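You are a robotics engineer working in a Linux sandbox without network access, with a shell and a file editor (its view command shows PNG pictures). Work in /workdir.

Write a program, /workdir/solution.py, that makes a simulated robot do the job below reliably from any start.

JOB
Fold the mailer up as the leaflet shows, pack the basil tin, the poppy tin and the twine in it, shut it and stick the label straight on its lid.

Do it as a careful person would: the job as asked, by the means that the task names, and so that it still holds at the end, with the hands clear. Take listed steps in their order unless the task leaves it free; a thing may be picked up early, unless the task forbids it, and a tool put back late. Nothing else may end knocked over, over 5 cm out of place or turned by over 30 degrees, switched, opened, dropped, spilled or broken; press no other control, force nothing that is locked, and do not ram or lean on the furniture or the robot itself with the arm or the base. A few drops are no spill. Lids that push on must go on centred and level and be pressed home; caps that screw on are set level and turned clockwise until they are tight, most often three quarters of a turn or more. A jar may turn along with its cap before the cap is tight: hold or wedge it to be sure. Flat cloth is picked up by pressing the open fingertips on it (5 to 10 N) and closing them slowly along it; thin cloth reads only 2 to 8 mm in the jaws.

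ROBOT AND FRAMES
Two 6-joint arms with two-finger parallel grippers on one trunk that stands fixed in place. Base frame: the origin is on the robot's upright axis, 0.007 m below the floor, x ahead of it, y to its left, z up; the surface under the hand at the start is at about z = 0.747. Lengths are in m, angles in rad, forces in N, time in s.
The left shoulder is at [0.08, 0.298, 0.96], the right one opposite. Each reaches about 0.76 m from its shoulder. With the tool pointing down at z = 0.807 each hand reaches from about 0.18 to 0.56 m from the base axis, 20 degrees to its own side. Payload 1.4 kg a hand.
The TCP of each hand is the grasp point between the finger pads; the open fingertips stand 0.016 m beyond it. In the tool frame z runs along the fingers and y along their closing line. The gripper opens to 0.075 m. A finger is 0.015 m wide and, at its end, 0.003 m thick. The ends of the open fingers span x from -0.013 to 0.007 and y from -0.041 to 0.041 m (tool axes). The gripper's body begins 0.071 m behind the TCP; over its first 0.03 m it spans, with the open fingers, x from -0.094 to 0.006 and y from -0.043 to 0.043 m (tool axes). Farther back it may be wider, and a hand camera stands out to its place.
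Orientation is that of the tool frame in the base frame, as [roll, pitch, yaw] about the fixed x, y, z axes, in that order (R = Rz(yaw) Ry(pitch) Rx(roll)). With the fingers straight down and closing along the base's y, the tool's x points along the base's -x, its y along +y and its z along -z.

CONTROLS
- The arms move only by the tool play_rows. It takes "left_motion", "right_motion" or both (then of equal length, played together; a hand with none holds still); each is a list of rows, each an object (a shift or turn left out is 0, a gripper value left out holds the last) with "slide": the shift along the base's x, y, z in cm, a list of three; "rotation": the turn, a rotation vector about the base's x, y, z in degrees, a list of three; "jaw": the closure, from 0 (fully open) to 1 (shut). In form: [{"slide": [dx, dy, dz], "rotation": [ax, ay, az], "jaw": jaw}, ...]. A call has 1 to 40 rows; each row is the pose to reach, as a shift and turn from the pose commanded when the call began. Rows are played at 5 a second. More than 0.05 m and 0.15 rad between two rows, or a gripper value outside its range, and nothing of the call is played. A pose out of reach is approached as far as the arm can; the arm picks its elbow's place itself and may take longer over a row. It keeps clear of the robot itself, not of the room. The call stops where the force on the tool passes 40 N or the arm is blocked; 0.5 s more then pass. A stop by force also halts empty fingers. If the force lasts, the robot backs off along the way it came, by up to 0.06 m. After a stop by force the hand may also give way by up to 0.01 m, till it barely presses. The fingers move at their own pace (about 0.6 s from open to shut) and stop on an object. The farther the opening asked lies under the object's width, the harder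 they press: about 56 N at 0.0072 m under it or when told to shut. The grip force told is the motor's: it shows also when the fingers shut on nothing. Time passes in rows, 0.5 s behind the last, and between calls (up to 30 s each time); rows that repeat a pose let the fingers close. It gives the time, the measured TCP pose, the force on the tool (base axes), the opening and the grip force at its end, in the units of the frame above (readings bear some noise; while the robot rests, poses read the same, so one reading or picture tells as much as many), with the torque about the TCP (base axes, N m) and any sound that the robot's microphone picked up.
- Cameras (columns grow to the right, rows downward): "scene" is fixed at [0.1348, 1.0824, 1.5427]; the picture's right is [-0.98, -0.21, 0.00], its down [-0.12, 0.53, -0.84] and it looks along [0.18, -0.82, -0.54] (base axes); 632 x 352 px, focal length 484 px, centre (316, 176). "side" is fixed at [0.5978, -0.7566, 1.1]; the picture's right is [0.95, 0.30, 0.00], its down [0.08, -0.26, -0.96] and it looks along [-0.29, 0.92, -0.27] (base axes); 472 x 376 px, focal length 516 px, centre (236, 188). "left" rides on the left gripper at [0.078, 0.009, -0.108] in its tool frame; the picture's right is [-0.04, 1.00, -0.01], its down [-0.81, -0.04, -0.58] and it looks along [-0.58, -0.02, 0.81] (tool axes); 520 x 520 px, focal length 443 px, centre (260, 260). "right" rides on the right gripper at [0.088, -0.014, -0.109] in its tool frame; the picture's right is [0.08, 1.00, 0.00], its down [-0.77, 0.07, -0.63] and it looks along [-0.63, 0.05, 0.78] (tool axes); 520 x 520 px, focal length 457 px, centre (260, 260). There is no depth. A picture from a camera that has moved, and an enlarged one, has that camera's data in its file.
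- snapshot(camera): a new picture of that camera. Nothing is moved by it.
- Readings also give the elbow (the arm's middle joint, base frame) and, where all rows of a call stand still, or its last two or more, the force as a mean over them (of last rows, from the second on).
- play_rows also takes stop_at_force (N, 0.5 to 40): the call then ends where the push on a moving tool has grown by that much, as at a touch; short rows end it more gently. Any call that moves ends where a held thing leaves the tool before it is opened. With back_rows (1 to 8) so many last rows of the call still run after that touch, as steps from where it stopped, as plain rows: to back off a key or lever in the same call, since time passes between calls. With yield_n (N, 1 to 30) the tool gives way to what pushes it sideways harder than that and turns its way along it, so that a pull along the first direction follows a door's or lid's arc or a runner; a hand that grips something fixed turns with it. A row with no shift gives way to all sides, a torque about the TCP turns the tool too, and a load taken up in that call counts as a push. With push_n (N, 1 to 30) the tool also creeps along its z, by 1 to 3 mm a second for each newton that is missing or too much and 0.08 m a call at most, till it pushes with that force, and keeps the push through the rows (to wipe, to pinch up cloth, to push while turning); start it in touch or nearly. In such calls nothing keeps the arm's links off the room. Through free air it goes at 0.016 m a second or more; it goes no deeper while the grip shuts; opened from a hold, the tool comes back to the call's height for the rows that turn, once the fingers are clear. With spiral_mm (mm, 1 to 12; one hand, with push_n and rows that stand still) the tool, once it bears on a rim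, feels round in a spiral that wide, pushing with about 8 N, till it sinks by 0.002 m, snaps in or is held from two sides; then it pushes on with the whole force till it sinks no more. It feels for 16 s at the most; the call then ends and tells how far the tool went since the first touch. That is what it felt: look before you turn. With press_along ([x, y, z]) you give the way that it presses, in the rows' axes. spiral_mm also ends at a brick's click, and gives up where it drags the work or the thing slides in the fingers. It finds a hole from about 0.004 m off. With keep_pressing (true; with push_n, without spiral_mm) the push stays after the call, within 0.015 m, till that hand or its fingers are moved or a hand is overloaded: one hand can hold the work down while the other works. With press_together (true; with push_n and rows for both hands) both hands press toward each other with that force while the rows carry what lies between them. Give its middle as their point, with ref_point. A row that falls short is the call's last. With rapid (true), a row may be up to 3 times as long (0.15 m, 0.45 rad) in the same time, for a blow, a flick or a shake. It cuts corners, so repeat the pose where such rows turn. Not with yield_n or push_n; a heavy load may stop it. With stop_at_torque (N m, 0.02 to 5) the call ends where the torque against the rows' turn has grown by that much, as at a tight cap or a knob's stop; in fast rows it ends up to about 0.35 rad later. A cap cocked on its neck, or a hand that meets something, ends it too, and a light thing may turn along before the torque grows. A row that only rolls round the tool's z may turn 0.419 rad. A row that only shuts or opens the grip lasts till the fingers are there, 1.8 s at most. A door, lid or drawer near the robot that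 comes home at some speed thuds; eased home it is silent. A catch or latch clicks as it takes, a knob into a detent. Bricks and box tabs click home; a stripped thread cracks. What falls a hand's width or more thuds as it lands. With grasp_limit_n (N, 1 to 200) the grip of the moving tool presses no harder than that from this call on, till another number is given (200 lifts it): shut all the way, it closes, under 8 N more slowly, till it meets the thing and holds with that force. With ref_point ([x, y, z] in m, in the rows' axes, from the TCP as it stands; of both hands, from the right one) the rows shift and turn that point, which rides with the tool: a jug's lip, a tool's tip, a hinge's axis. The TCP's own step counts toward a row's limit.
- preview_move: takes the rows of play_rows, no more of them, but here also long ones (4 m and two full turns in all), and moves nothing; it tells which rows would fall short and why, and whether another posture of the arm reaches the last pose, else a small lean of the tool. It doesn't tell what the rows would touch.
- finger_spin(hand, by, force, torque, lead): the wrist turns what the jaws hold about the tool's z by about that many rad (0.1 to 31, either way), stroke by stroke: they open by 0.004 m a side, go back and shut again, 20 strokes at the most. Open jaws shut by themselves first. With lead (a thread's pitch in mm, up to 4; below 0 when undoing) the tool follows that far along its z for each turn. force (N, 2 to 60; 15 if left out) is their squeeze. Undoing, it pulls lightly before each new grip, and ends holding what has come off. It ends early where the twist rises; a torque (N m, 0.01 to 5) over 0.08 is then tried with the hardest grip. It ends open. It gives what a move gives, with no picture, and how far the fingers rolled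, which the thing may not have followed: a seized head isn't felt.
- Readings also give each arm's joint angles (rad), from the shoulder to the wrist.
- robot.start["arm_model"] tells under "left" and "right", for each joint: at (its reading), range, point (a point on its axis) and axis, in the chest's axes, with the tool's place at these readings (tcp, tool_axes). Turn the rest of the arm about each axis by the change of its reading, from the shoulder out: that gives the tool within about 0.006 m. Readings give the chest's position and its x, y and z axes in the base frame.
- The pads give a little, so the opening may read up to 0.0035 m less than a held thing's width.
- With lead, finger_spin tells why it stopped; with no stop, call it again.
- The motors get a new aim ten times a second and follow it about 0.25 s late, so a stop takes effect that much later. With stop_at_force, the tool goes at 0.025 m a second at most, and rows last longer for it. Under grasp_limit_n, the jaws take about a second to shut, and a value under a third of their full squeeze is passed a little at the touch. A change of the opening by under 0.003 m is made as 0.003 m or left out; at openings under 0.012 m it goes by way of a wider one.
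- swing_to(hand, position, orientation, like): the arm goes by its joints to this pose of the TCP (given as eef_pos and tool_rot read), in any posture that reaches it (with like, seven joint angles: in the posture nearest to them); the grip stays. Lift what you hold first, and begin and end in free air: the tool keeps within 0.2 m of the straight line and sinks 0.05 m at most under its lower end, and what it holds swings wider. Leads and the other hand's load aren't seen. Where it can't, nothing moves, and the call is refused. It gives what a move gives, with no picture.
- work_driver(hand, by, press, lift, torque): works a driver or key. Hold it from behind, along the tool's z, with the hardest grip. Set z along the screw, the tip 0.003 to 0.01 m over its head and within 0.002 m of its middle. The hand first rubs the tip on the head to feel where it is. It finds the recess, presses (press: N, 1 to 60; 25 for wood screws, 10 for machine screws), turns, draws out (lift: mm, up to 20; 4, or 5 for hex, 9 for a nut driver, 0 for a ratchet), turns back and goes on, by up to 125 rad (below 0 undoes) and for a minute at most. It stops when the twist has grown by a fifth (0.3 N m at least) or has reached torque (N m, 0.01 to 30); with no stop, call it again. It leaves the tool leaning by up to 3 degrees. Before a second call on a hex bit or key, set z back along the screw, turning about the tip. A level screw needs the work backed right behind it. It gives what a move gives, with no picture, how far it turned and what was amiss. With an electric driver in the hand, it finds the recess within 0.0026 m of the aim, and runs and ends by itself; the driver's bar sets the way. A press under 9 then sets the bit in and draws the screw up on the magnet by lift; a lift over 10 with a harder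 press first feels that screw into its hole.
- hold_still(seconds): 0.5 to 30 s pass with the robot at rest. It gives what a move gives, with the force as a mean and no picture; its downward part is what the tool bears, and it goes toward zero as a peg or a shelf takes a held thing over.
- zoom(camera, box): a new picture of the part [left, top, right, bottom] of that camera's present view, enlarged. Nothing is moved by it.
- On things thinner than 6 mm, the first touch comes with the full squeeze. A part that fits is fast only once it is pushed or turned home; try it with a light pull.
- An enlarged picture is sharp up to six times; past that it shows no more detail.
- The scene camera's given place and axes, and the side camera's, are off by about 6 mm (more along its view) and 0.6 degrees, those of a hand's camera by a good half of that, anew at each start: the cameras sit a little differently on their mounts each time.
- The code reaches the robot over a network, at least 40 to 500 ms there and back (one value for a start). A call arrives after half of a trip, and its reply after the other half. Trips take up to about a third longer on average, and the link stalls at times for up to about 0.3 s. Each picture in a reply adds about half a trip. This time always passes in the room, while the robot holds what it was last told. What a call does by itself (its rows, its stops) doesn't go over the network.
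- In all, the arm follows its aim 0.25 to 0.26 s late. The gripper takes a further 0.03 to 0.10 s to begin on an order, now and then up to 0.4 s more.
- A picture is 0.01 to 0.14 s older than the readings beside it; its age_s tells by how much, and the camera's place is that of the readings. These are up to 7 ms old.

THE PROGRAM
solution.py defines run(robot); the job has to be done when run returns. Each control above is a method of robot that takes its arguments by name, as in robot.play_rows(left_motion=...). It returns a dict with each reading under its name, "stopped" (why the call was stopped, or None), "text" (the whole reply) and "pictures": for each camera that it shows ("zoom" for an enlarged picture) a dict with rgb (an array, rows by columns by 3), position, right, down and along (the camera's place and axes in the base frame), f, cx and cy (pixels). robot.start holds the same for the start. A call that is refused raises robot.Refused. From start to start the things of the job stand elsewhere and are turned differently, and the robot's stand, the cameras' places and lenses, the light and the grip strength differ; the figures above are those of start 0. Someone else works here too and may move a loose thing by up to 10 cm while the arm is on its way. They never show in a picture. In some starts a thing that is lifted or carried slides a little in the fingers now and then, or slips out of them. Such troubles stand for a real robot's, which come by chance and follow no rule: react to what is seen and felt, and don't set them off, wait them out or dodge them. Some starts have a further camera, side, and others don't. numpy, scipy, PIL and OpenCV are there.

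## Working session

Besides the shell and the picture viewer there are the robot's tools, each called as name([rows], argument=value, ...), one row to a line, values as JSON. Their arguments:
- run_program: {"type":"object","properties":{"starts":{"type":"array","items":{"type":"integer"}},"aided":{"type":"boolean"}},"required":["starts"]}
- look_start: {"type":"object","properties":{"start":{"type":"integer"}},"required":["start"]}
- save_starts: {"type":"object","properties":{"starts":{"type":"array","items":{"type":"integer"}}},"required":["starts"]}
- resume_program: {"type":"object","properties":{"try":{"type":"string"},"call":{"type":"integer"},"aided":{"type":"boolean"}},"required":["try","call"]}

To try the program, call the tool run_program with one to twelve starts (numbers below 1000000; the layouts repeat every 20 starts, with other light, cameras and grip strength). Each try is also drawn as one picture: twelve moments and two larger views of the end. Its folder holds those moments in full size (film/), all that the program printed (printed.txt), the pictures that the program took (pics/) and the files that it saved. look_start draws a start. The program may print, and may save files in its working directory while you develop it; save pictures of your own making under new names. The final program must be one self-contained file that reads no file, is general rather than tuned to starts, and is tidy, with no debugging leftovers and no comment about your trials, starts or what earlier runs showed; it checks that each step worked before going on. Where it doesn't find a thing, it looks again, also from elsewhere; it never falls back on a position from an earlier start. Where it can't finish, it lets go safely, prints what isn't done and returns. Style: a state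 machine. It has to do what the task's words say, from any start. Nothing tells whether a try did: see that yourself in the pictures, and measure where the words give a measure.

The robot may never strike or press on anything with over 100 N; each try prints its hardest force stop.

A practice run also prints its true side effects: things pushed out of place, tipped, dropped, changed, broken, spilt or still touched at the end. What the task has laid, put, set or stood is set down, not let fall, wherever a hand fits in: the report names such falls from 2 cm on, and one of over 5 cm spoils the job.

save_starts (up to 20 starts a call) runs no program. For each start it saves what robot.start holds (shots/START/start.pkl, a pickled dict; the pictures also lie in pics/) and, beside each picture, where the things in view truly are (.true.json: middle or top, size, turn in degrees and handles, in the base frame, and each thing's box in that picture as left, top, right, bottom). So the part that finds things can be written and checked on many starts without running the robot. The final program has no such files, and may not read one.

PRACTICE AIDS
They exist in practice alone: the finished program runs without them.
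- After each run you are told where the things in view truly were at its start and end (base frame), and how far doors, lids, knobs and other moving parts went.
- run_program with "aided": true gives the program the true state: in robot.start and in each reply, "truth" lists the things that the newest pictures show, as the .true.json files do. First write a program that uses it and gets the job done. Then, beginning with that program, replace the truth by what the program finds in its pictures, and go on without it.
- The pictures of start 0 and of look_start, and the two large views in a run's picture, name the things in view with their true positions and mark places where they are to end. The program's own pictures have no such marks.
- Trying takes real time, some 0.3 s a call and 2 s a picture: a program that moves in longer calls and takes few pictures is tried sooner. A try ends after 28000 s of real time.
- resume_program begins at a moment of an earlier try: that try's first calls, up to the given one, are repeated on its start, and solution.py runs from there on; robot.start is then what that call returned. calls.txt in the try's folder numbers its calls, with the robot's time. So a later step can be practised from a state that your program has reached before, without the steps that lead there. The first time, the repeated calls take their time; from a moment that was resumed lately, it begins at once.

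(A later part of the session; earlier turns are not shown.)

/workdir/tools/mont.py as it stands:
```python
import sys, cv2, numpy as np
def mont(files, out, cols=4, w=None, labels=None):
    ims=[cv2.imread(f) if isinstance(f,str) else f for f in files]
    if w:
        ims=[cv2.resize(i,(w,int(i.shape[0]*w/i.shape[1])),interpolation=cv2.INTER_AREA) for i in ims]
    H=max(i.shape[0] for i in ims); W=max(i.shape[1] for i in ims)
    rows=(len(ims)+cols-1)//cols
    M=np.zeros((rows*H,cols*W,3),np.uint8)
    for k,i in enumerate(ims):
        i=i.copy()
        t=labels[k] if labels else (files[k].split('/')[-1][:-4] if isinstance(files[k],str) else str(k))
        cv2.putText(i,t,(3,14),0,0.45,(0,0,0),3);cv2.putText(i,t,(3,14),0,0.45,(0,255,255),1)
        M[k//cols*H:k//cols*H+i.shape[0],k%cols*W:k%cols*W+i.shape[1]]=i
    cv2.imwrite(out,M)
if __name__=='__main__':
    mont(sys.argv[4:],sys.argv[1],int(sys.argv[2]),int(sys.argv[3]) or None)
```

run_program(starts=[0], aided=true)

```text
start 0: the program ran to its end; ended at 28 s after 17 calls; force stops 0; side effects: none; picture: runs/005_start0/film.png
truly, at the start (base frame, m): mailer middle [0.306, 0.013, 0.749], turned -95.0 degrees; basil tin middle [0.525, 0.293, 0.756], turned -100.0 degrees; mailer inside top [0.31, 0.013, 0.75], turned -95.0 degrees; poppy tin middle [0.252, 0.364, 0.756], turned 78.0 degrees; twine middle [0.325, 0.318, 0.757], turned 119.0 degrees; label middle [0.506, -0.265, 0.822], turned -91.0 degrees; mailer front wall middle [0.225, 0.02, 0.749], turned to -0.0 degrees (shut 90.0, open 0.0); mailer right front ear middle [0.217, -0.103, 0.749], turned to -0.0 degrees (shut 90.0, open 0.0); mailer right outer wall middle [0.296, -0.117, 0.749], turned to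 -0.0 degrees (shut 90.0, open 0.0); mailer back wall middle [0.388, 0.007, 0.749], turned to -0.0 degrees (shut 90.0, open 0.0); mailer right wall top middle [0.294, -0.148, 0.749], turned to 0.0 degrees (shut 90.0, open 0.0); mailer right back ear middle [0.376, -0.116, 0.749], turned to 0.0 degrees (shut 90.0, open 0.0); mailer right inner wall middle [0.291, -0.178, 0.749], turned to 0.0 degrees (shut 90.0, open 0.0); mailer left inner wall middle [0.322, 0.205, 0.749], turned to 0.0 degrees (shut 90.0, open 0.0); mailer left front ear middle [0.236, 0.143, 0.749], turned to -0.0 degrees (shut 90.0, open 0.0); mailer left outer wall middle [0.317, 0.144, 0.749], turned to -0.0 degrees (shut 90.0, open 0.0)
truly, at the end (base frame, m): mailer middle [0.306, 0.013, 0.749], turned -95.0 degrees; basil tin middle [0.525, 0.293, 0.756], turned -100.0 degrees; mailer inside top [0.31, 0.013, 0.75], turned -95.0 degrees; poppy tin middle [0.252, 0.364, 0.756], turned 78.0 degrees; twine middle [0.325, 0.318, 0.757], turned 119.0 degrees; label middle [0.506, -0.265, 0.822], turned -91.0 degrees; mailer right inner wall middle [0.291, -0.178, 0.749], turned to 0.0 degrees (shut 90.0, open 0.0); mailer right wall top middle [0.294, -0.148, 0.749], turned to 0.0 degrees (shut 90.0, open 0.0); mailer right back ear middle [0.376, -0.116, 0.749], turned to 0.0 degrees (shut 90.0, open 0.0); mailer right outer wall middle [0.296, -0.117, 0.749], turned to -0.0 degrees (shut 90.0, open 0.0); mailer right lid wing middle [0.459, -0.111, 0.749], turned to 0.0 degrees (shut 90.0, open 0.0); label feeder middle [0.546, -0.266, 0.785], turned -91.0 degrees; mailer right front ear middle [0.217, -0.103, 0.749], turned to -0.0 degrees (shut 90.0, open 0.0); mailer left inner wall middle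 [0.322, 0.205, 0.749], turned to 0.0 degrees (shut 90.0, open 0.0); mailer back wall middle [0.388, 0.007, 0.749], turned to -0.0 degrees (shut 90.0, open 0.0); mailer left wall top middle [0.319, 0.175, 0.749], turned to 0.0 degrees (shut 90.0, open 0.0)
truly, parts that move: mailer front wall turns from 90 (shut) to 0 (open) degrees: -0 at the start, -0 to -0 on the way, -0 at the end; mailer right front ear turns from 90 (shut) to 0 (open) degrees: -0 at the start, -0 to -0 on the way, -0 at the end; mailer right outer wall turns from 90 (shut) to 0 (open) degrees: -0 at the start, -0 to -0 on the way, -0 at the end; mailer back wall turns from 90 (shut) to 0 (open) degrees: -0 at the start, -0 to -0 on the way, -0 at the end; mailer right wall top turns from 90 (shut) to 0 (open) degrees: 0 at the start, 0 to 0 on the way, 0 at the end; mailer right back ear turns from 90 (shut) to 0 (open) degrees: 0 at the start, 0 to 0 on the way, 0 at the end; mailer right inner wall turns from 90 (shut) to 0 (open) degrees: 0 at the start, 0 to 0 on the way, 0 at the end; mailer left inner wall turns from 90 (shut) to 0 (open) degrees: 0 at the start, 0 to 0 on the way, 0 at the end
[0.2696, -0.0212, 0.9617] [3.119, 0.0, -3.122]
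mv 20 3.11 4.6 [0.3645, -0.2209, 0.9189] [3.13, -0.002, -3.137] [-1.3, 0.7, 0.7] [] None
time: 4.6
left_eef_pos: [0.2811, 0.2821, 1.0013]
left_tool_rot: [3.134, 0.017, 3.131]
left_ft_force: [0.0, -0.3, 0.1]
left_ft_torque: [0.04, -0.02, -0.02]
left_finger_gap: 0.075
left_grip_force: 0.1
left_joint angles: [0.073, -0.037, 0.0, 1.775, 1.388, 1.58, 0.065]
left_elbow: [0.0699, 0.2991, 1.224]
right_eef_pos: [0.3645, -0.2209, 0.9189]
right_tool_rot: [3.13, -0.002, -3.137]
right_ft_force: [-1.3, 0.7, 0.7]
right_ft_torque: [-0.03, 0.01, -0.07]
right_finger_gap: 0.075
right_grip_force: 0.2
right_joint angles: [0.218, 0.347, 0.0, 1.66, 1.134, 1.557, 0.213]
right_elbow: [0.1669, -0.2759, 1.2082]
right joints allow a turn about the tool's z of: [1.92, -2.269]
chest position: [0.0, 0.0, 0.9599]
chest axes: [[1.0, 0.0, 0.0], [0.0, 1.0, 0.0], [0.0, 0.0, 1.0]] ['stopped', 'text', 'time', 'left_eef_pos', 'left_tool_rot', 'left_ft_force', 'left_ft_torque', 'left_finger_gap', 'left_grip_force', 'left_joint angles', 'left_elbow', 'right_eef_pos', 'right_tool_rot', 'right_ft_force', 'right_ft_torque', 'right_finger_gap', 'right_grip_force', 'right_joint angles', 'right_elbow', "right joints allow a turn about the tool's z of", 'chest position', 'chest axes', 'truth', 'pictures']
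mv 10 1.7 7.2 [0.364, -0.2256, 0.9156] [3.127, -0.008, -2.85] [-1.3, -1.2, -0.6] [] None
zoom 0.7390055656433105
mv 10 1.8 9.8 [0.3689, -0.2238, 0.9104] [3.108, -0.017, -2.077] [2.7, 0.5, 1.2] [] None
zoom 0.36130619049072266
mv 10 1.86 12.5 [0.3654, -0.2222, 0.9064] [3.084, 0.003, -1.292] [3.4, 1.6, 0.7] [] None
zoom 0.5505259037017822
mv 3 1.27 14.3 [0.3666, -0.2221, 0.9062] [3.086, 0.005, -1.271] [2.9, 1.4, 0.0] [] None
zoom 0.3781547546386719
zoom 0.35246920585632324
mv 20 3.53 19.2 [0.3669, -0.2228, 0.9139] [3.129, 0.008, -2.789] [-3.1, -0.4, -0.4] [] None
zoom 0.6276757717132568
zoom 0.44003915786743164
mv 40 6.64 28.0 [0.3651, -0.2189, 0.9074] [-3.131, -0.014, 1.913] [3.1, 1.3, -0.5] [] None
zoom 0.622086763381958
right hand would fall short: row 1 (row 1: joint 4 at its end (1 is at the shoulder); short by 0.225 m and 0.0 rad; no clear posture reaches the last pose from here)
```

```bash
cd /workdir; R=$(ls -d runs/* | tail -1); cat $R/printed.txt; ls $R/pics/*.png;  python3 tools/mont.py v/a.png 3 0 $(ls $R/pics/*.png | grep -v 000_ | head -9)
```

```text
[0.2696, -0.0212, 0.9617] [3.119, 0.0, -3.122]
mv 20 3.11 4.6 [0.3645, -0.2209, 0.9189] [3.13, -0.002, -3.137] [-1.3, 0.7, 0.7] [] None
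time: 4.6
left_eef_pos: [0.2811, 0.2821, 1.0013]
left_tool_rot: [3.134, 0.017, 3.131]
left_ft_force: [0.0, -0.3, 0.1]
left_ft_torque: [0.04, -0.02, -0.02]
left_finger_gap: 0.075
left_grip_force: 0.1
left_joint angles: [0.073, -0.037, 0.0, 1.775, 1.388, 1.58, 0.065]
left_elbow: [0.0699, 0.2991, 1.224]
right_eef_pos: [0.3645, -0.2209, 0.9189]
right_tool_rot: [3.13, -0.002, -3.137]
right_ft_force: [-1.3, 0.7, 0.7]
right_ft_torque: [-0.03, 0.01, -0.07]
right_finger_gap: 0.075
right_grip_force: 0.2
right_joint angles: [0.218, 0.347, 0.0, 1.66, 1.134, 1.557, 0.213]
right_elbow: [0.1669, -0.2759, 1.2082]
right joints allow a turn about the tool's z of: [1.92, -2.269]
chest position: [0.0, 0.0, 0.9599]
chest axes: [[1.0, 0.0, 0.0], [0.0, 1.0, 0.0], [0.0, 0.0, 1.0]] ['stopped', 'text', 'time', 'left_eef_pos', 'left_tool_rot', 'left_ft_force', 'left_ft_torque', 'left_finger_gap', 'left_grip_force', 'left_joint angles', 'left_elbow', 'right_eef_pos', 'right_tool_rot', 'right_ft_force', 'right_ft_torque', 'right_finger_gap', 'right_grip_force', 'right_joint angles', 'right_elbow', "right joints allow a turn about the tool's z of", 'chest position', 'chest axes', 'truth', 'pictures']
mv 10 1.7 7.2 [0.364, -0.2256, 0.9156] [3.127, -0.008, -2.85] [-1.3, -1.2, -0.6] [] None
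zoom 0.7390055656433105
mv 10 1.8 9.8 [0.3689, -0.2238, 0.9104] [3.108, -0.017, -2.077] [2.7, 0.5, 1.2] [] None
zoom 0.36130619049072266
mv 10 1.86 12.5 [0.3654, -0.2222, 0.9064] [3.084, 0.003, -1.292] [3.4, 1.6, 0.7] [] None
zoom 0.5505259037017822
mv 3 1.27 14.3 [0.3666, -0.2221, 0.9062] [3.086, 0.005, -1.271] [2.9, 1.4, 0.0] [] None
zoom 0.3781547546386719
zoom 0.35246920585632324
mv 20 3.53 19.2 [0.3669, -0.2228, 0.9139] [3.129, 0.008, -2.789] [-3.1, -0.4, -0.4] [] None
zoom 0.6276757717132568
zoom 0.44003915786743164
mv 40 6.64 28.0 [0.3651, -0.2189, 0.9074] [-3.131, -0.014, 1.913] [3.1, 1.3, -0.5] [] None
zoom 0.622086763381958
right hand would fall short: row 1 (row 1: joint 4 at its end (1 is at the shoulder); short by 0.225 m and 0.0 rad; no clear posture reaches the last pose from here)
runs/005_start0/pics/000_left.png
runs/005_start0/pics/000_right.png
runs/005_start0/pics/000_scene.png
runs/005_start0/pics/000_side.png
runs/005_start0/pics/004_zoom.png
runs/005_start0/pics/006_zoom.png
runs/005_start0/pics/009_zoom.png
runs/005_start0/pics/011_zoom.png
runs/005_start0/pics/012_zoom.png
runs/005_start0/pics/013_right.png
runs/005_start0/pics/016_zoom.png
runs/005_start0/pics/017_zoom.png
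runs/005_start0/pics/020_zoom.png
```

View /workdir/v/a.png

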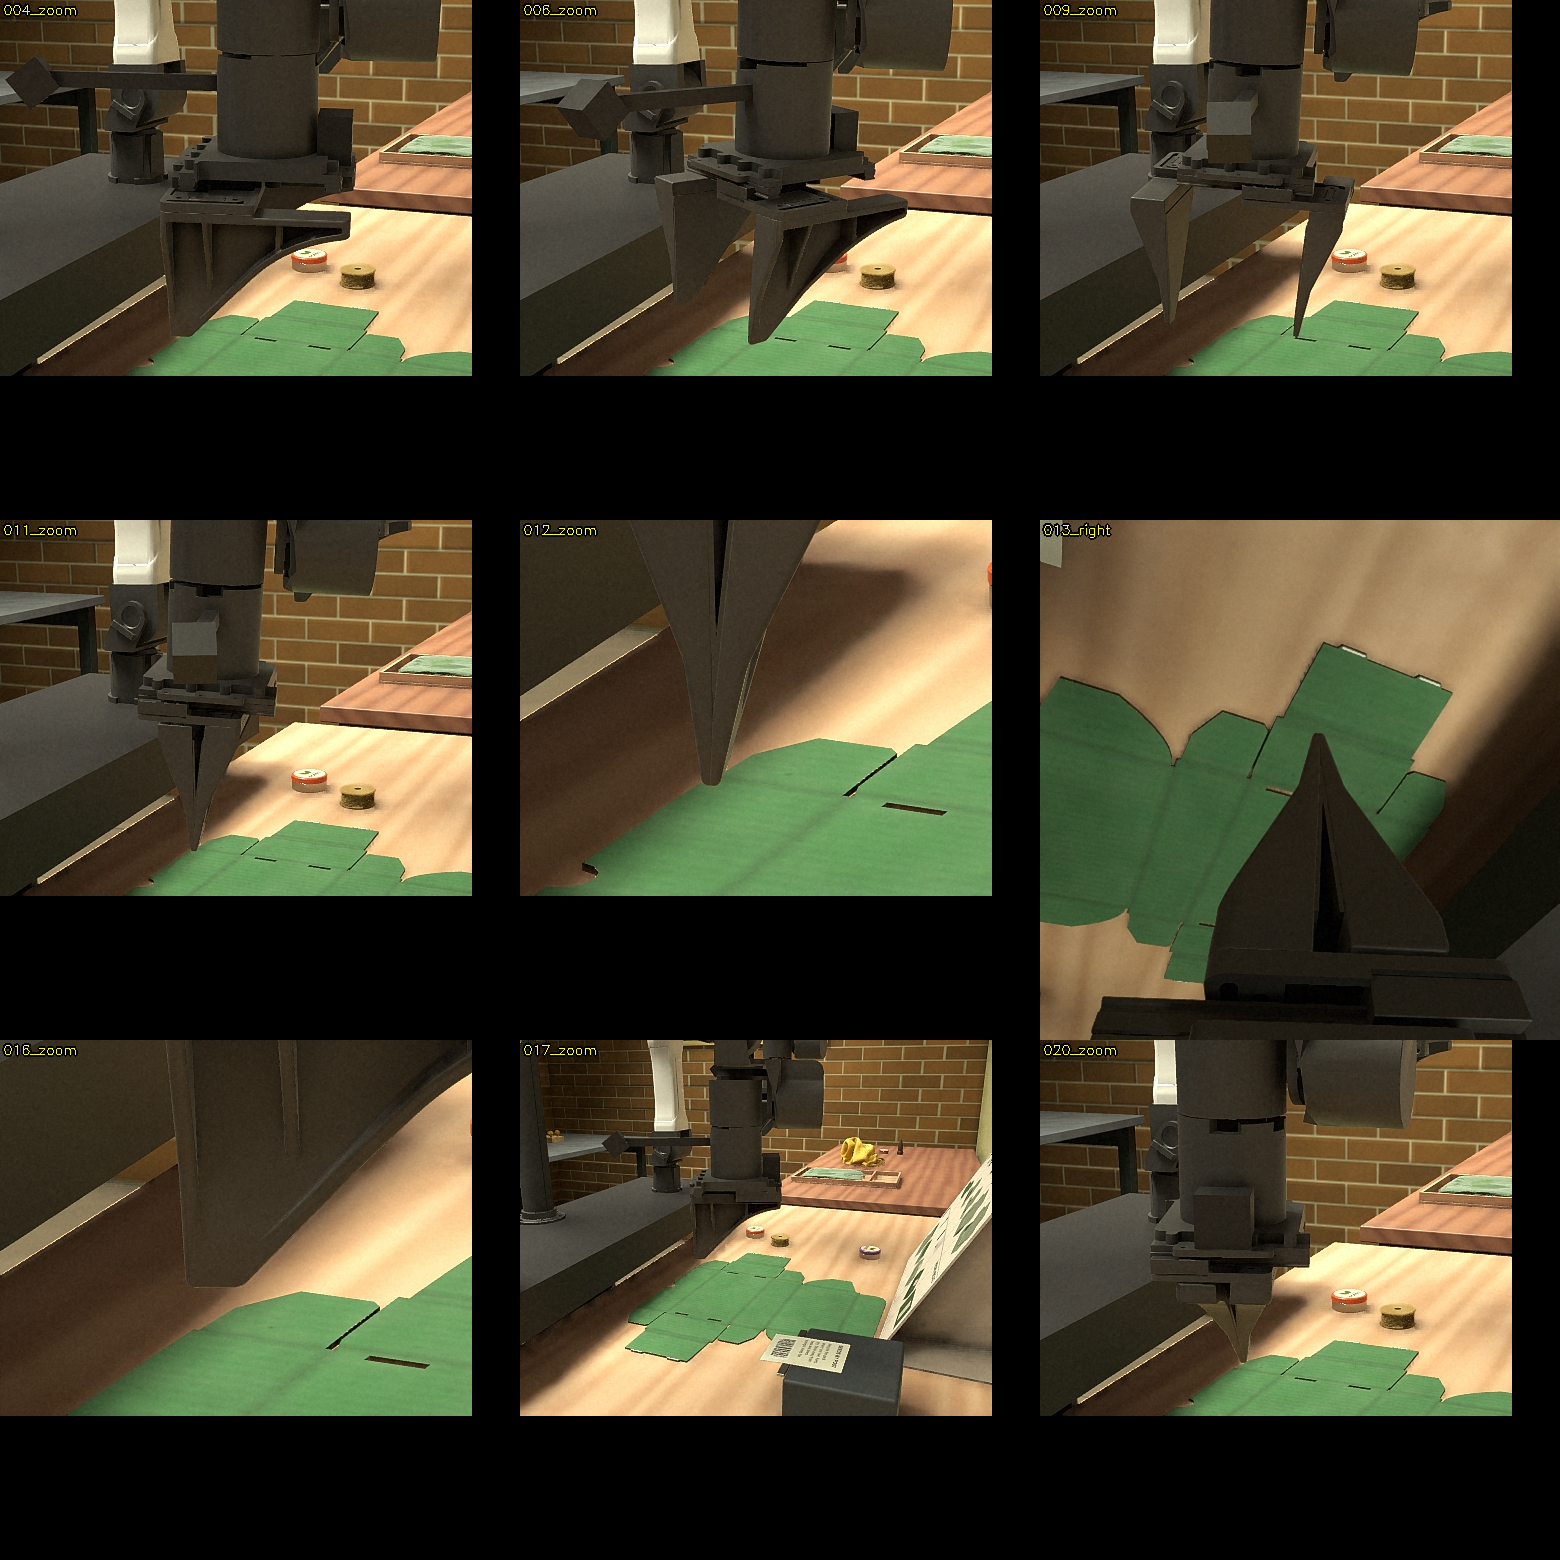

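```bash
cd /workdir && mkdir -p src exp && cat > src/a_kin.py <<'EOF'
import cv2
import numpy as np
from scipy.spatial.transform import Rotation

X, Y, Z = np.eye(3)


# ---------------------------------------------------------------- geometry

def vec(*values):
    return np.array(values, float)


def unit(v):
    return v / np.linalg.norm(v, axis=-1, keepdims=True)


def rotvec(v):
    """Rotation matrix of a rotation vector in rad."""
    return cv2.Rodrigues(np.asarray(v, float))[0]


def rot(axis, degrees):
    return rotvec(np.radians(degrees) * np.asarray(axis))


def rot_log(R):
    return Rotation.from_matrix(R).as_rotvec()


def pose(p=(0, 0, 0), R=np.eye(3)):
    T = np.eye(4)
    T[:3, :3], T[:3, 3] = R, p
    return T


def inv(T):
    return pose(-T[:3, :3].T @ T[:3, 3], T[:3, :3].T)


def apply(T, points):
    return np.asarray(points, float) @ T[:3, :3].T + T[:3, 3]


def nudge(v):
    """Small pose from a shift (mm) and a rotation vector (rad)."""
    return pose(v[:3], rotvec(v[3:6]))


def hinge(point, axis, degrees):
    R = rot(axis, degrees)
    return pose(point - R @ point, R)


def blend(A, B, t):
    turn = rot_log(A[:3, :3].T @ B[:3, :3])
    return pose(A[:3, 3] + t * (B[:3, 3] - A[:3, 3]), A[:3, :3] @ rotvec(t * turn))


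def apart(A, B):
    """Distance (mm) and angle (rad) between two poses."""
    return np.linalg.norm(A[:3, 3] - B[:3, 3]), np.linalg.norm(rot_log(A[:3, :3].T @ B[:3, :3]))


# -------------------------------------------------------------- kinematics

class Chain:
    """Kinematics of one arm. Joints: yaw, shoulder, elbow, wrist pitch, wrist swing, roll."""

    OFFSET, UPPER, FORE, CRANK, WRIST = 20.0, 264.0, 252.24, 0.2402, 74.0
    TCP = vec(44.0, 0.0, 167.7)
    USED = [0, 1, 3, 4, 5, 6]
    ZERO = vec(0, 0, 0, 0, np.pi / 2, 0)

    def __init__(self, model, chest):
        mirror = np.sign(model["axis"][0][2])
        self.signs = vec(mirror, 1, 1, 1, mirror, mirror)
        self.base = 1000 * (vec(*model["point"][0][:2], model["point"][1][2]) + chest)
        ends = np.array([self.joints(end) for end in np.array(model["range"]).T])
        self.low, self.high = ends.min(0), ends.max(0)

    def joints(self, reading):
        return (np.asarray(reading)[self.USED] - self.ZERO) * self.signs

    def frames(self, q):
        """Tool pose, and a point on each joint's axis with that axis."""
        heading = rotvec(q[0] * Z)
        out, across = heading[:, 0], heading[:, 1]

        def link(length, angle):
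            return length * (np.sin(angle) * out + np.cos(angle) * Z)

        shoulder = self.base + self.OFFSET * out
        elbow = shoulder + link(self.UPPER, q[1])
        wrist = elbow + link(self.FORE, q[1] + q[2] - self.CRANK)
        centre = wrist + link(self.WRIST, q[1:4].sum())
        pitched = heading @ rotvec(q[1:4].sum() * Y)
        R = pitched @ rotvec(q[4] * X) @ rotvec(q[5] * Z)
        points = np.array([self.base, shoulder, elbow, wrist, centre, centre])
        axes = np.array([Z, across, across, across, pitched[:, 0], R[:, 2]])
        return pose(centre + R @ self.TCP, R), points, axes

    def forward(self, q):
        return self.frames(q)[0]

    def jacobian(self, q):
        T, points, axes = self.frames(q)
        return np.vstack([np.cross(axes, T[:3, 3] - points).T, axes.T])

    def inverse(self, T):
        """Elbow-up joint angles of a tool pose, or None where it is too far or too near."""
        centre = T[:3, 3] - T[:3, :3] @ self.TCP - self.base
        yaw = np.arctan2(centre[1], centre[0])
        R = rotvec(-yaw * Z) @ T[:3, :3]
        pitch = np.arctan2(R[0, 2], R[2, 2]) % (2 * np.pi)
        swing, roll = -np.arcsin(np.clip(R[1, 2], -1, 1)), np.arctan2(R[1, 0], R[1, 1])
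        out = np.hypot(*centre[:2]) - self.OFFSET - self.WRIST * np.sin(pitch)
        up = centre[2] - self.WRIST * np.cos(pitch)
        cosine = (out ** 2 + up ** 2 - self.UPPER ** 2 - self.FORE ** 2) / (2 * self.UPPER * self.FORE)
        if abs(cosine) > 1:
            return None
        bend = np.arccos(cosine)
        shoulder = np.arctan2(out, up) - np.arctan2(self.FORE * np.sin(bend), self.UPPER + self.FORE * cosine)
        elbow = bend + self.CRANK
        return vec(yaw, shoulder, elbow, pitch - shoulder - elbow, swing, roll)

    def margin(self, T):
        """How far (rad) the nearest joint stays from its stop at this pose."""
        q = self.inverse(T)
        if q is None:
            return -1.0
        return min((q - self.low).min(), (self.high - q).min(), q[2] - self.CRANK - 0.15)


EOF
python3 - <<'EOF'
exec(open('src/a_kin.py').read())
import pickle
np.set_printoptions(precision=3,suppress=True,linewidth=200)
for i in range(0,20,3):
    s=pickle.load(open(f'shots/{i}/start.pkl','rb'))
    for h in('left','right'):
        m=s['arm_model'][h]; c=Chain(m,s['chest position'])
        q=c.joints(m['at']); T=c.forward(q)
        Tr=pose(np.array(s[h+'_eef_pos'])*1000,Rotation.from_euler('xyz',s[h+'_tool_rot']).as_matrix())
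        print(i,h,c.base,T[:3,3]-1000*(np.array(m['tcp'])+s['chest position']),T[:3,3]-Tr[:3,3],c.inverse(Tr)-q,Tr[:3,3].round())
print(c.low,c.high)
for i in range(0,20):
    s=pickle.load(open(f'shots/{i}/start.pkl','rb'))
    h='left';p=s['pictures'][h]; Tr=pose(np.array(s[h+'_eef_pos'])*1000,Rotation.from_euler('xyz',s[h+'_tool_rot']).as_matrix())
    print(i,[(s['pictures'][k]['position'].round(2),int(s['pictures'][k]['f']),s['pictures'][k]['rgb'].shape[:2]) for k in('scene','side')],apply(inv(Tr),p['position']*1000).round(),p['f'])
EOF
```

```text
0 left [ 60.  300.  959.9] [ 0.01  -0.022 -1.396] [ 0.01   0.178 -1.396] [-0.001  0.001 -0.006  0.006 -0.001 -0.001] [ 281.  282. 1001.]
0 right [  60.  -300.   959.9] [ 0.051  0.004 -1.455] [-0.149  0.204 -1.555] [-0.    -0.    -0.006  0.006  0.001 -0.   ] [270. -21. 962.]
3 left [ 60.1 300.1 959.9] [-0.003  0.05  -1.364] [ 0.097  0.05  -1.464] [ 0.    -0.002 -0.003  0.004  0.     0.   ] [346. 499. 950.]
3 right [  60.1 -299.9  959.9] [-0.002  0.039 -1.355] [ 0.198  0.139 -1.355] [-0.    -0.001 -0.005  0.005  0.     0.001] [ 279. -181. 1015.]
6 left [ 60.2 300.  960. ] [ 0.059  0.015 -1.428] [ 0.359  0.015 -1.728] [ 0.    -0.001 -0.006  0.007  0.     0.   ] [320. 360. 984.]
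6 right [  60.2 -300.   960. ] [-0.033  0.038 -1.319] [ 0.067 -0.062 -1.419] [ 0.001  0.001 -0.008  0.007  0.001  0.001] [268.  49. 960.]
9 left [ 60.  300.  959.9] [-0.03   0.04  -1.344] [-0.13  -0.16  -1.544] [ 0.001  0.002 -0.008  0.007  0.001  0.001] [ 293.  316. 1013.]
9 right [  60.  -300.   959.9] [-0.034  0.034 -1.407] [-0.034  0.134 -1.407] [-0.001  0.002 -0.008  0.007 -0.001 -0.   ] [268.  35. 981.]
12 left [ 60.1 299.9 960. ] [ 0.    -0.02  -1.445] [ 0.    -0.02  -1.345] [ 0.    -0.001 -0.004  0.005  0.001  0.   ] [298. 553. 953.]
12 right [  60.1 -300.1  960. ] [ 0.015  0.056 -1.398] [ 0.115 -0.044 -1.298] [-0.    -0.001 -0.003  0.004 -0.001 -0.   ] [ 312. -117.  953.]
15 left [ 60.1 299.8 959.9] [ 0.034  0.036 -1.411] [ 0.234 -0.264 -1.511] [ 0.001 -0.001 -0.005  0.006 -0.001 -0.   ] [295. 268. 979.]
15 right [  60.1 -300.2  959.9] [ 0.     0.073 -1.421] [ 0.1   -0.227 -1.721] [ 0.001  0.001 -0.008  0.008  0.    -0.   ] [269. -11. 950.]
18 left [ 60. 300. 960.] [ 0.005  0.04  -1.441] [-0.095  0.04  -1.441] [-0.     0.    -0.006  0.006 -0.    -0.   ] [308. 124. 984.]
18 right [  60. -300.  960.] [-0.012  0.065 -1.402] [ 0.088  0.365 -1.402] [-0.001 -0.    -0.005  0.006 -0.    -0.   ] [ 255.  -85. 1016.]
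[-2.583 -1.536  0.035 -1.536 -1.536 -2.059] [3.019 2.059 3.054 1.536 1.536 2.059]
0 [(array([0.13, 1.08, 1.54]), 483, (352, 632)), (array([ 0.6 , -0.76,  1.1 ]), 516, (376, 472))] [  79.    9. -108.] 443.0
1 [(array([ 0.  , -1.07,  2.09]), 483, (352, 632)), (array([0.  , 0.82, 1.19]), 453, (376, 472))] [  87.    7. -109.] 408.3
2 [(array([0.25, 0.56, 1.64]), 483, (352, 632)), (array([0.35, 1.21, 1.37]), 516, (376, 472))] [  83.    8. -106.] 400.6
3 [(array([ 0.16, -0.66,  1.53]), 469, (352, 632)), (array([-0.05, -1.18,  1.1 ]), 516, (376, 472))] [  86.   10. -110.] 438.4
4 [(array([ 0.23, -0.7 ,  1.41]), 483, (352, 632)), (array([ 0.11, -1.54,  1.33]), 516, (376, 472))] [  82.    2. -108.] 363.1
5 [(array([ 0.22, -1.03,  1.52]), 483, (352, 632)), (array([-0.23, -1.43,  1.28]), 516, (376, 472))] [  83.    9. -110.] 430.8
6 [(array([-0.35,  1.28,  1.9 ]), 483, (352, 632)), (array([ 0.48, -0.66,  1.05]), 479, (376, 472))] [  77.   12. -105.] 456.2
7 [(array([0.33, 0.58, 1.59]), 470, (352, 632)), (array([-0.27, -1.07,  1.36]), 516, (376, 472))] [  84.    6. -108.] 395.6
8 [(array([0.33, 1.  , 1.63]), 483, (352, 632)), (array([0.17, 1.58, 1.32]), 516, (376, 472))] [  85.   11. -108.] 425.0
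9 [(array([ 0.2 , -0.57,  1.43]), 483, (352, 632)), (array([0.55, 0.94, 1.17]), 410, (376, 472))] [  83.    8. -109.] 387.8
10 [(array([ 0.21, -1.04,  1.59]), 483, (352, 632)), (array([-0.03,  0.78,  1.07]), 399, (376, 472))] [  78.    9. -107.] 361.9
11 [(array([0.32, 0.66, 1.67]), 385, (352, 632)), (array([-0.12, -1.12,  1.37]), 516, (376, 472))] [  85.    9. -107.] 374.3
12 [(array([ 0.02, -0.89,  1.6 ]), 483, (352, 632)), (array([0.12, 1.01, 1.07]), 516, (376, 472))] [  84.    6. -110.] 451.4
13 [(array([0.29, 0.59, 1.68]), 355, (352, 632)), (array([0.15, 0.92, 1.09]), 516, (376, 472))] [  78.   14. -108.] 423.8
14 [(array([0.01, 0.97, 1.54]), 483, (352, 632)), (array([ 0.22, -0.71,  1.19]), 502, (376, 472))] [  78.    9. -105.] 379.8
15 [(array([ 0.32, -0.8 ,  1.78]), 483, (352, 632)), (array([ 0.39, -0.78,  1.13]), 397, (376, 472))] [  84.   11. -106.] 421.0
16 [(array([ 0.73, -0.28,  1.55]), 345, (352, 632)), (array([ 0.13, -0.65,  1.04]), 516, (376, 472))] [  78.   13. -107.] 369.2
17 [(array([ 0.15, -0.59,  1.41]), 474, (352, 632)), (array([-0.02,  0.62,  1.25]), 456, (376, 472))] [  85.   12. -104.] 416.5
18 [(array([ 0.34, -0.73,  1.44]), 435, (352, 632)), (array([ 0.17, -1.23,  1.1 ]), 516, (376, 472))] [  78.    6. -104.] 363.6
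19 [(array([0.81, 0.74, 1.39]), 471, (352, 632)), (array([0.14, 0.31, 1.84]), 413, (376, 472))] [  79.   11. -106.] 450.1
```

```bash
cd /workdir && sed -i 's/167.7/166.3/' src/a_kin.py && cat > exp/e1.py <<'EOF'
import pickle
def run(robot):
    S=robot.start; H=('left','right')
    rd=lambda r,h: pose(np.array(r[h+'_eef_pos'])*1000,Rotation.from_euler('xyz',r[h+'_tool_rot']).as_matrix())
    ch={h:Chain(S['arm_model'][h],S['chest position']) for h in H}
    cmd={h:rd(S,h) for h in H}
    m=[t for t in S['truth'] if t['name']=='mailer'][0]
    c=np.array(m['centre'])*1000
    log=[]
    def go(h,T,jaw=None):
        d,a=apart(cmd[h],T); n=int(max(d/30,a/0.12))+1
        rows=[]
        for i in range(1,n+1):
            B=blend(cmd[h],T,i/n)
            rows.append(dict(slide=list((B[:3,3]-cmd[h][:3,3])/10),rotation=list(np.degrees(rot_log(B[:3,:3]@cmd[h][:3,:3].T)))))
            if jaw is not None: rows[-1]['jaw']=jaw
        r=robot.play_rows(**{h+'_motion':rows}); cmd[h]=T
        if r['stopped']: print(r['stopped'])
        log.append(dict(h=h,cmd=T,r={k:v for k,v in r.items() if k not in('pictures','truth')}))
        return r
    rng=np.random.default_rng(0)
    DOWN=rot(Y,180)
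    for h,s in zip(H,(1,-1)): go(h,pose(vec(280,s*420,1000),rot(Z,s*20)@DOWN))
    for h,s in zip(H,(1,-1)):
        k=0
        while k<22:
            R=rotvec(np.r_[rng.uniform(-.6,.6,2),0])@rot(Z,rng.uniform(-110,50)*s)@DOWN
            p=c+vec(rng.uniform(-60,80),s*rng.uniform(-30,130),0)-R[:,2]*rng.uniform(70,170)
            T=pose(p,R)
            if min(ch[h].margin(blend(cmd[h],T,t)) for t in np.linspace(0.1,1,10))<0.06: continue
            go(h,T,jaw=[0,0,0,0.5,1][k%5]); k+=1
            for j in range(2):
                go(h,ch[h].forward(ch[h].inverse(cmd[h])+rng.normal(0,0.015,6)*[1,1,1,1.5,1.5,1.5]))
            r=robot.snapshot(camera=h); log[-1]['pic']=r['pictures'][h]
            if k==1: print(list(r))
        go(h,pose(vec(280,s*420,1000),rot(Z,s*20)@DOWN))
    pickle.dump((S,log),open('log.pkl','wb'))
EOF
cat src/a_kin.py exp/e1.py > solution.py
```

```text
(no output)
```

run_program(starts=[1,10,14], aided=true)

```text
start 1: the program ran to its end; ended at 196 s after 180 calls; force stops 0; side effects: none; picture: runs/006_start1/film.png
truly, at the start (base frame, m): mailer middle [0.393, 0.017, 0.745], turned -107.0 degrees; basil tin middle [0.491, 0.324, 0.753], turned 137.0 degrees; mailer inside top [0.397, 0.015, 0.746], turned -107.0 degrees; poppy tin middle [0.601, 0.297, 0.753], turned -107.0 degrees; twine middle [0.254, 0.337, 0.753], turned 67.0 degrees; label middle [0.474, -0.239, 0.818], turned -109.0 degrees; mailer right front ear middle [0.28, -0.078, 0.745], turned to -0.0 degrees (shut 90.0, open 0.0); mailer left front ear middle [0.353, 0.158, 0.745], turned to -0.0 degrees (shut 90.0, open 0.0); mailer right outer wall middle [0.354, -0.109, 0.745], turned to -0.0 degrees (shut 90.0, open 0.0);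 mailer front wall middle [0.315, 0.041, 0.745], turned to -0.0 degrees (shut 90.0, open 0.0); mailer right wall top middle [0.345, -0.138, 0.745], turned to 0.0 degrees (shut 90.0, open 0.0); mailer left inner wall middle [0.45, 0.2, 0.745], turned to 0.0 degrees (shut 90.0, open 0.0); mailer right inner wall middle [0.336, -0.167, 0.745], turned to 0.0 degrees (shut 90.0, open 0.0); mailer left wall top middle [0.441, 0.171, 0.745], turned to 0.0 degrees (shut 90.0, open 0.0); mailer left outer wall middle [0.432, 0.142, 0.745], turned to -0.0 degrees (shut 90.0, open 0.0); mailer right back ear middle [0.433, -0.125, 0.745], turned to 0.0 degrees (shut 90.0, open 0.0)
truly, at the end (base frame, m): mailer middle [0.393, 0.017, 0.745], turned -107.0 degrees; basil tin middle [0.491, 0.324, 0.753], turned 137.0 degrees; mailer inside top [0.397, 0.015, 0.746], turned -107.0 degrees; poppy tin middle [0.601, 0.297, 0.753], turned -107.0 degrees; twine middle [0.254, 0.337, 0.753], turned 67.0 degrees; label middle [0.474, -0.239, 0.818], turned -109.0 degrees; label feeder middle [0.512, -0.252, 0.781], turned -109.0 degrees; mailer right inner wall middle [0.336, -0.167, 0.745], turned to 0.0 degrees (shut 90.0, open 0.0); mailer left front ear middle [0.353, 0.158, 0.745], turned to -0.0 degrees (shut 90.0, open 0.0); mailer left inner wall middle [0.45, 0.2, 0.745], turned to 0.0 degrees (shut 90.0, open 0.0); mailer right wall top middle [0.345, -0.138, 0.745], turned to 0.0 degrees (shut 90.0, open 0.0); mailer left wall top middle [0.441, 0.171, 0.745], turned to 0.0 degrees (shut 90.0, open 0.0); mailer right outer wall middle [0.354, -0.109, 0.745], turned to -0.0 degrees (shut 90.0, open 0.0); mailer left outer wall middle [0.432, 0.142, 0.745], turned to -0.0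 degrees (shut 90.0, open 0.0); mailer right back ear middle [0.433, -0.125, 0.745], turned to 0.0 degrees (shut 90.0, open 0.0); mailer right front ear middle [0.28, -0.078, 0.745], turned to -0.0 degrees (shut 90.0, open 0.0)
truly, parts that move: mailer right front ear turns from 90 (shut) to 0 (open) degrees: -0 at the start, -0 to -0 on the way, -0 at the end; mailer left front ear turns from 90 (shut) to 0 (open) degrees: -0 at the start, -0 to -0 on the way, -0 at the end; mailer right outer wall turns from 90 (shut) to 0 (open) degrees: -0 at the start, -0 to -0 on the way, -0 at the end; mailer front wall turns from 90 (shut) to 0 (open) degrees: -0 at the start, -0 to -0 on the way, -0 at the end; mailer right wall top turns from 90 (shut) to 0 (open) degrees: 0 at the start, 0 to 0 on the way, 0 at the end; mailer left inner wall turns from 90 (shut) to 0 (open) degrees: 0 at the start, 0 to 0 on the way, 0 at the end; mailer right inner wall turns from 90 (shut) to 0 (open) degrees: 0 at the start, 0 to 0 on the way, 0 at the end; mailer left wall top turns from 90 (shut) to 0 (open) degrees: 0 at the start, 0 to 0 on the way, 0 at the end
['stopped', 'text', 'taken', 'truth', 'pictures']
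['stopped', 'text', 'taken', 'truth', 'pictures']

start 10: the program ran to its end; ended at 194 s after 180 calls; force stops 0; side effects: none; picture: runs/006_start10/film.png
truly, at the start (base frame, m): mailer middle [0.388, 0.016, 0.733], turned -75.0 degrees; basil tin middle [0.21, 0.276, 0.741], turned -141.0 degrees; mailer inside top [0.392, 0.017, 0.735], turned -75.0 degrees; poppy tin middle [0.58, 0.314, 0.741], turned -111.0 degrees; twine middle [0.401, 0.288, 0.742], turned 75.0 degrees; label middle [0.481, -0.292, 0.807], turned -66.0 degrees; mailer right front ear middle [0.343, -0.125, 0.733], turned to -0.0 degrees (shut 90.0, open 0.0); mailer left inner wall middle [0.337, 0.201, 0.733], turned to 0.0 degrees (shut 90.0, open 0.0); mailer left wall top middle [0.345, 0.172, 0.733], turned to 0.0 degrees (shut 90.0, open 0.0); mailer front wall middle [0.31, -0.006, 0.733], turned to -0.0 degrees (shut 90.0, open 0.0); mailer right outer wall middle [0.423, -0.111, 0.733], turned to -0.0 degrees (shut 90.0, open 0.0); mailer left outer wall middle [0.353, 0.142, 0.733], turned to -0.0 degrees (shut 90.0, open 0.0); mailer right wall top middle [0.431, -0.141, 0.733], turned to 0.0 degrees (shut 90.0, open 0.0); mailer left front ear middle [0.278, 0.113, 0.733], turned to -0.0 degrees (shut 90.0, open 0.0); mailer right inner wall middle [0.439, -0.17, 0.733], turned to 0.0 degrees (shut 90.0, open 0.0); mailer left back ear middle [0.433, 0.156, 0.733], turned to 0.0 degrees (shut 90.0, open 0.0)
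truly, at the end (base frame, m): mailer middle [0.388, 0.016, 0.733], turned -75.0 degrees; basil tin middle [0.21, 0.276, 0.741], turned -141.0 degrees; mailer inside top [0.392, 0.017, 0.735], turned -75.0 degrees; poppy tin middle [0.58, 0.314, 0.741], turned -111.0 degrees; twine middle [0.401, 0.288, 0.742], turned 75.0 degrees; label middle [0.481, -0.292, 0.807], turned -66.0 degrees; mailer left inner wall middle [0.337, 0.201, 0.733], turned to 0.0 degrees (shut 90.0, open 0.0); label feeder middle [0.518, -0.276, 0.769], turned -66.0 degrees; mailer left wall top middle [0.345, 0.172, 0.733], turned to 0.0 degrees (shut 90.0, open 0.0); mailer left outer wall middle [0.353, 0.142, 0.733], turned to -0.0 degrees (shut 90.0, open 0.0); mailer right inner wall middle [0.439, -0.17, 0.733], turned to 0.0 degrees (shut 90.0, open 0.0); mailer right front ear middle [0.343, -0.125, 0.733], turned to -0.0 degrees (shut 90.0, open 0.0); mailer left back ear middle [0.433, 0.156, 0.733], turned to 0.0 degrees (shut 90.0, open 0.0); mailer left front ear middle [0.278, 0.113, 0.733], turned to -0.0 degrees (shut 90.0, open 0.0); mailer right wall top middle [0.431, -0.141, 0.733], turned to 0.0 degrees (shut 90.0, open 0.0); mailer right outer wall middle [0.423, -0.111, 0.733], turned to -0.0 degrees (shut 90.0, open 0.0)
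truly, parts that move: mailer right front ear turns from 90 (shut) to 0 (open) degrees: -0 at the start, -0 to -0 on the way, -0 at the end; mailer left inner wall turns from 90 (shut) to 0 (open) degrees: 0 at the start, 0 to 0 on the way, 0 at the end; mailer left wall top turns from 90 (shut) to 0 (open) degrees: 0 at the start, 0 to 0 on the way, 0 at the end; mailer front wall turns from 90 (shut) to 0 (open) degrees: -0 at the start, -0 to -0 on the way, -0 at the end; mailer right outer wall turns from 90 (shut) to 0 (open) degrees: -0 at the start, -0 to -0 on the way, -0 at the end; mailer left outer wall turns from 90 (shut) to 0 (open) degrees: -0 at the start, -0 to -0 on the way, -0 at the end; mailer right wall top turns from 90 (shut) to 0 (open) degrees: 0 at the start, 0 to 0 on the way, 0 at the end; mailer left front ear turns from 90 (shut) to 0 (open) degrees: -0 at the start, -0 to -0 on the way, -0 at the end
['stopped', 'text', 'taken', 'truth', 'pictures']
['stopped', 'text', 'taken', 'truth', 'pictures']

start 14: the program ran to its end; ended at 197 s after 180 calls; force stops 0; side effects: none; picture: runs/006_start14/film.png
truly, at the start (base frame, m): mailer middle [0.384, 0.048, 0.733], turned -81.0 degrees; basil tin middle [0.427, 0.345, 0.74], turned -116.0 degrees; mailer inside top [0.388, 0.049, 0.734], turned -81.0 degrees; poppy tin middle [0.471, 0.236, 0.74], turned 139.0 degrees; twine middle [0.628, 0.292, 0.741], turned 84.0 degrees; label middle [0.534, -0.232, 0.806], turned -71.0 degrees; mailer right front ear middle [0.324, -0.086, 0.733], turned to -0.0 degrees (shut 90.0, open 0.0); mailer left inner wall middle [0.354, 0.238, 0.733], turned to 0.0 degrees (shut 90.0, open 0.0); mailer left wall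 top middle [0.358, 0.208, 0.733], turned to 0.0 degrees (shut 90.0, open 0.0); mailer left outer wall middle [0.363, 0.177, 0.733], turned to -0.0 degrees (shut 90.0, open 0.0); mailer right outer wall middle [0.404, -0.081, 0.733], turned to -0.0 degrees (shut 90.0, open 0.0); mailer left front ear middle [0.285, 0.158, 0.733], turned to -0.0 degrees (shut 90.0, open 0.0); mailer front wall middle [0.303, 0.035, 0.733], turned to 0.0 degrees (shut 90.0, open 0.0); mailer right wall top middle [0.409, -0.112, 0.733], turned to 0.0 degrees (shut 90.0, open 0.0); mailer right inner wall middle [0.413, -0.142, 0.733], turned to 0.0 degrees (shut 90.0, open 0.0); mailer left back ear middle [0.444, 0.183, 0.733], turned to 0.0 degrees (shut 90.0, open 0.0)
truly, at the end (base frame, m): mailer middle [0.384, 0.048, 0.733], turned -81.0 degrees; basil tin middle [0.427, 0.345, 0.74], turned -116.0 degrees; mailer inside top [0.388, 0.049, 0.734], turned -81.0 degrees; poppy tin middle [0.471, 0.236, 0.74], turned 139.0 degrees; twine middle [0.628, 0.292, 0.741], turned 84.0 degrees; label middle [0.534, -0.232, 0.806], turned -71.0 degrees; mailer left inner wall middle [0.354, 0.238, 0.733], turned to 0.0 degrees (shut 90.0, open 0.0); mailer left wall top middle [0.358, 0.208, 0.733], turned to 0.0 degrees (shut 90.0, open 0.0); mailer left outer wall middle [0.363, 0.177, 0.733], turned to -0.0 degrees (shut 90.0, open 0.0); mailer left front ear middle [0.285, 0.158, 0.733], turned to -0.0 degrees (shut 90.0, open 0.0); mailer left back ear middle [0.444, 0.183, 0.733], turned to 0.0 degrees (shut 90.0, open 0.0); mailer right inner wall middle [0.413, -0.142, 0.733], turned to 0.0 degrees (shut 90.0, open 0.0); label feeder middle [0.572, -0.219, 0.769], turned -71.0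 degrees; mailer right wall top middle [0.409, -0.112, 0.733], turned to 0.0 degrees (shut 90.0, open 0.0); mailer right front ear middle [0.324, -0.086, 0.733], turned to -0.0 degrees (shut 90.0, open 0.0); mailer left lid wing middle [0.526, 0.184, 0.733], turned to 0.0 degrees (shut 90.0, open 0.0)
truly, parts that move: mailer right front ear turns from 90 (shut) to 0 (open) degrees: -0 at the start, -0 to -0 on the way, -0 at the end; mailer left inner wall turns from 90 (shut) to 0 (open) degrees: 0 at the start, 0 to 0 on the way, 0 at the end; mailer left wall top turns from 90 (shut) to 0 (open) degrees: 0 at the start, 0 to 0 on the way, 0 at the end; mailer left outer wall turns from 90 (shut) to 0 (open) degrees: -0 at the start, -0 to -0 on the way, -0 at the end; mailer right outer wall turns from 90 (shut) to 0 (open) degrees: -0 at the start, -0 to -0 on the way, -0 at the end; mailer left front ear turns from 90 (shut) to 0 (open) degrees: -0 at the start, -0 to -0 on the way, -0 at the end; mailer front wall turns from 90 (shut) to 0 (open) degrees: 0 at the start, 0 to 0 on the way, 0 at the end; mailer right wall top turns from 90 (shut) to 0 (open) degrees: 0 at the start, 0 to 0 on the way, 0 at the end
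['stopped', 'text', 'taken', 'truth', 'pictures']
['stopped', 'text', 'taken', 'truth', 'pictures']
```

```bash
cd /workdir; ls runs runs/*start14; ls
```

```text
runs:
003_start3
004_start3
005_start0
006_start1
006_start10
006_start14

runs/006_start14:
calls.txt
film
film.png
log.pkl
pics
printed.txt
solution.py
exp
pics
runs
shots
solution.py
src
start0
tools
v
```

```bash
cd /workdir && cat > tools/plot.py <<'EOF'
import numpy as np, cv2
COL=[(200,60,0),(0,0,220),(0,150,0),(150,0,150),(0,140,200),(90,90,90),(180,180,0)]
def plot(series,title='',w=320,h=240,line=False):
    im=np.full((h,w,3),255,np.uint8)
    xs=np.concatenate([s[0] for s in series]); ys=np.concatenate([s[1] for s in series])
    x0,x1,y0,y1=xs.min(),xs.max()+1e-9,ys.min(),ys.max()+1e-9
    f=lambda x,y:(int(35+(x-x0)/(x1-x0)*(w-45)),int(h-18-(y-y0)/(y1-y0)*(h-36)))
    cv2.line(im,f(x0,0),f(x1,0),(200,200,200));cv2.line(im,f(0,y0),f(0,y1),(200,200,200))
    for k,s in enumerate(series):
        P=[f(x,y) for x,y in zip(*s)]
        for p in P: cv2.circle(im,p,2,COL[k%7],-1)
        if line: cv2.polylines(im,[np.array(P)],False,COL[k%7])
    for t,p in((title,(60,12)),('%.3g'%y1,(0,22)),('%.3g'%y0,(0,h-18)),('%.3g'%x0,(30,h-4)),('%.3g'%x1,(w-45,h-4))): cv2.putText(im,t,p,0,0.38,(0,0,0))
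    return im
def grid(ims,cols,out):
    while len(ims)%cols: ims.append(ims[0]*0+255)
    cv2.imwrite(out,np.vstack([np.hstack(ims[i:i+cols]) for i in range(0,len(ims),cols)]))
EOF
python3 - <<'EOF'
exec(open('src/a_kin.py').read())
import pickle,sys; sys.path.insert(0,'tools')
from plot import *
np.set_printoptions(precision=3,suppress=True,linewidth=200)
A=[[] for _ in range(6)];B=[[] for _ in range(6)]
for st in (1,10,14):
    S,log=pickle.load(open(f'runs/006_start{st}/log.pkl','rb'))
    for h in('left','right'):
        c=Chain(S['arm_model'][h],S['chest position'])
        L=[l for l in log if l['h']==h]
        qc=np.array([c.inverse(l['cmd']) for l in L])
        q=np.array([c.inverse(pose(np.array(l['r'][h+'_eef_pos'])*1000,Rotation.from_euler('xyz',l['r'][h+'_tool_rot']).as_matrix())) for l in L])
        qr=np.array([c.joints(l['r'][h+'_joint angles']) for l in L])
        tau=np.array([c.jacobian(a).T@np.r_[np.array(l['r'][h+'_ft_force'])/1000,l['r'][h+'_ft_torque']] for a,l in zip(q,L)])
        e=(qc-q)[1:]; dq=np.diff(q,axis=0); want=qc[1:]-q[:-1]
        print(st,h,'q-qr',(q-qr).std(0)*1000,'dead',np.array([np.median((e[:,j]*np.sign(dq[:,j]))[abs(dq[:,j])>0.002]) for j in range(6)])*1000,'kp',np.array([-np.polyfit(e[:,j],tau[1:,j],1)[0] for j in range(6)]).round(1))
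        if st==1:
          for j in range(6):
            A[j].append((np.arcsinh(want[:,j]/0.02),e[:,j]*1000)); B[j].append((e[:,j]*1000,tau[1:,j]))
grid([plot(a,f'j{j} err vs asinh(want/20mrad)') for j,a in enumerate(A)]+[plot(a,f'j{j} tau vs err') for j,a in enumerate(B)],3,'v/a.png')
EOF
```

```text
1 left q-qr [0.664 0.975 1.339 1.349 0.78  0.88 ] dead [ 5.246 27.796 14.144 20.974 19.463 21.041] kp [ 20.4  -6.1  61.6 -13.    0.4   0.4]
1 right q-qr [0.664 0.932 1.363 1.236 0.949 0.877] dead [ 6.381 26.15  15.226 21.554 17.347 14.16 ] kp [ 15.   -6.7  60.4 -11.9   0.4   1.9]
10 left q-qr [0.703 0.923 1.409 1.316 0.744 0.898] dead [ 7.581 28.888 14.513 22.637 20.95  20.635] kp [ 24.9  -8.3  58.2 -18.2   0.5   0.6]
10 right q-qr [0.665 1.006 1.497 1.382 0.947 0.973] dead [ 4.297 24.424 16.018 18.363 16.782 18.928] kp [11.8 -4.   9.9 -6.9  1.2  1.4]
14 left q-qr [0.677 1.109 1.501 1.316 0.886 0.844] dead [ 7.019 23.597 15.264 22.543 24.586 20.836] kp [ 17.4  -7.7  52.7 -15.    0.6   1.7]
14 right q-qr [0.629 1.063 1.496 1.243 0.94  0.845] dead [ 5.847 27.546 15.191 17.501 16.257 18.105] kp [ 5.6 -2.9  6.4 -6.5  1.   1.9]
```

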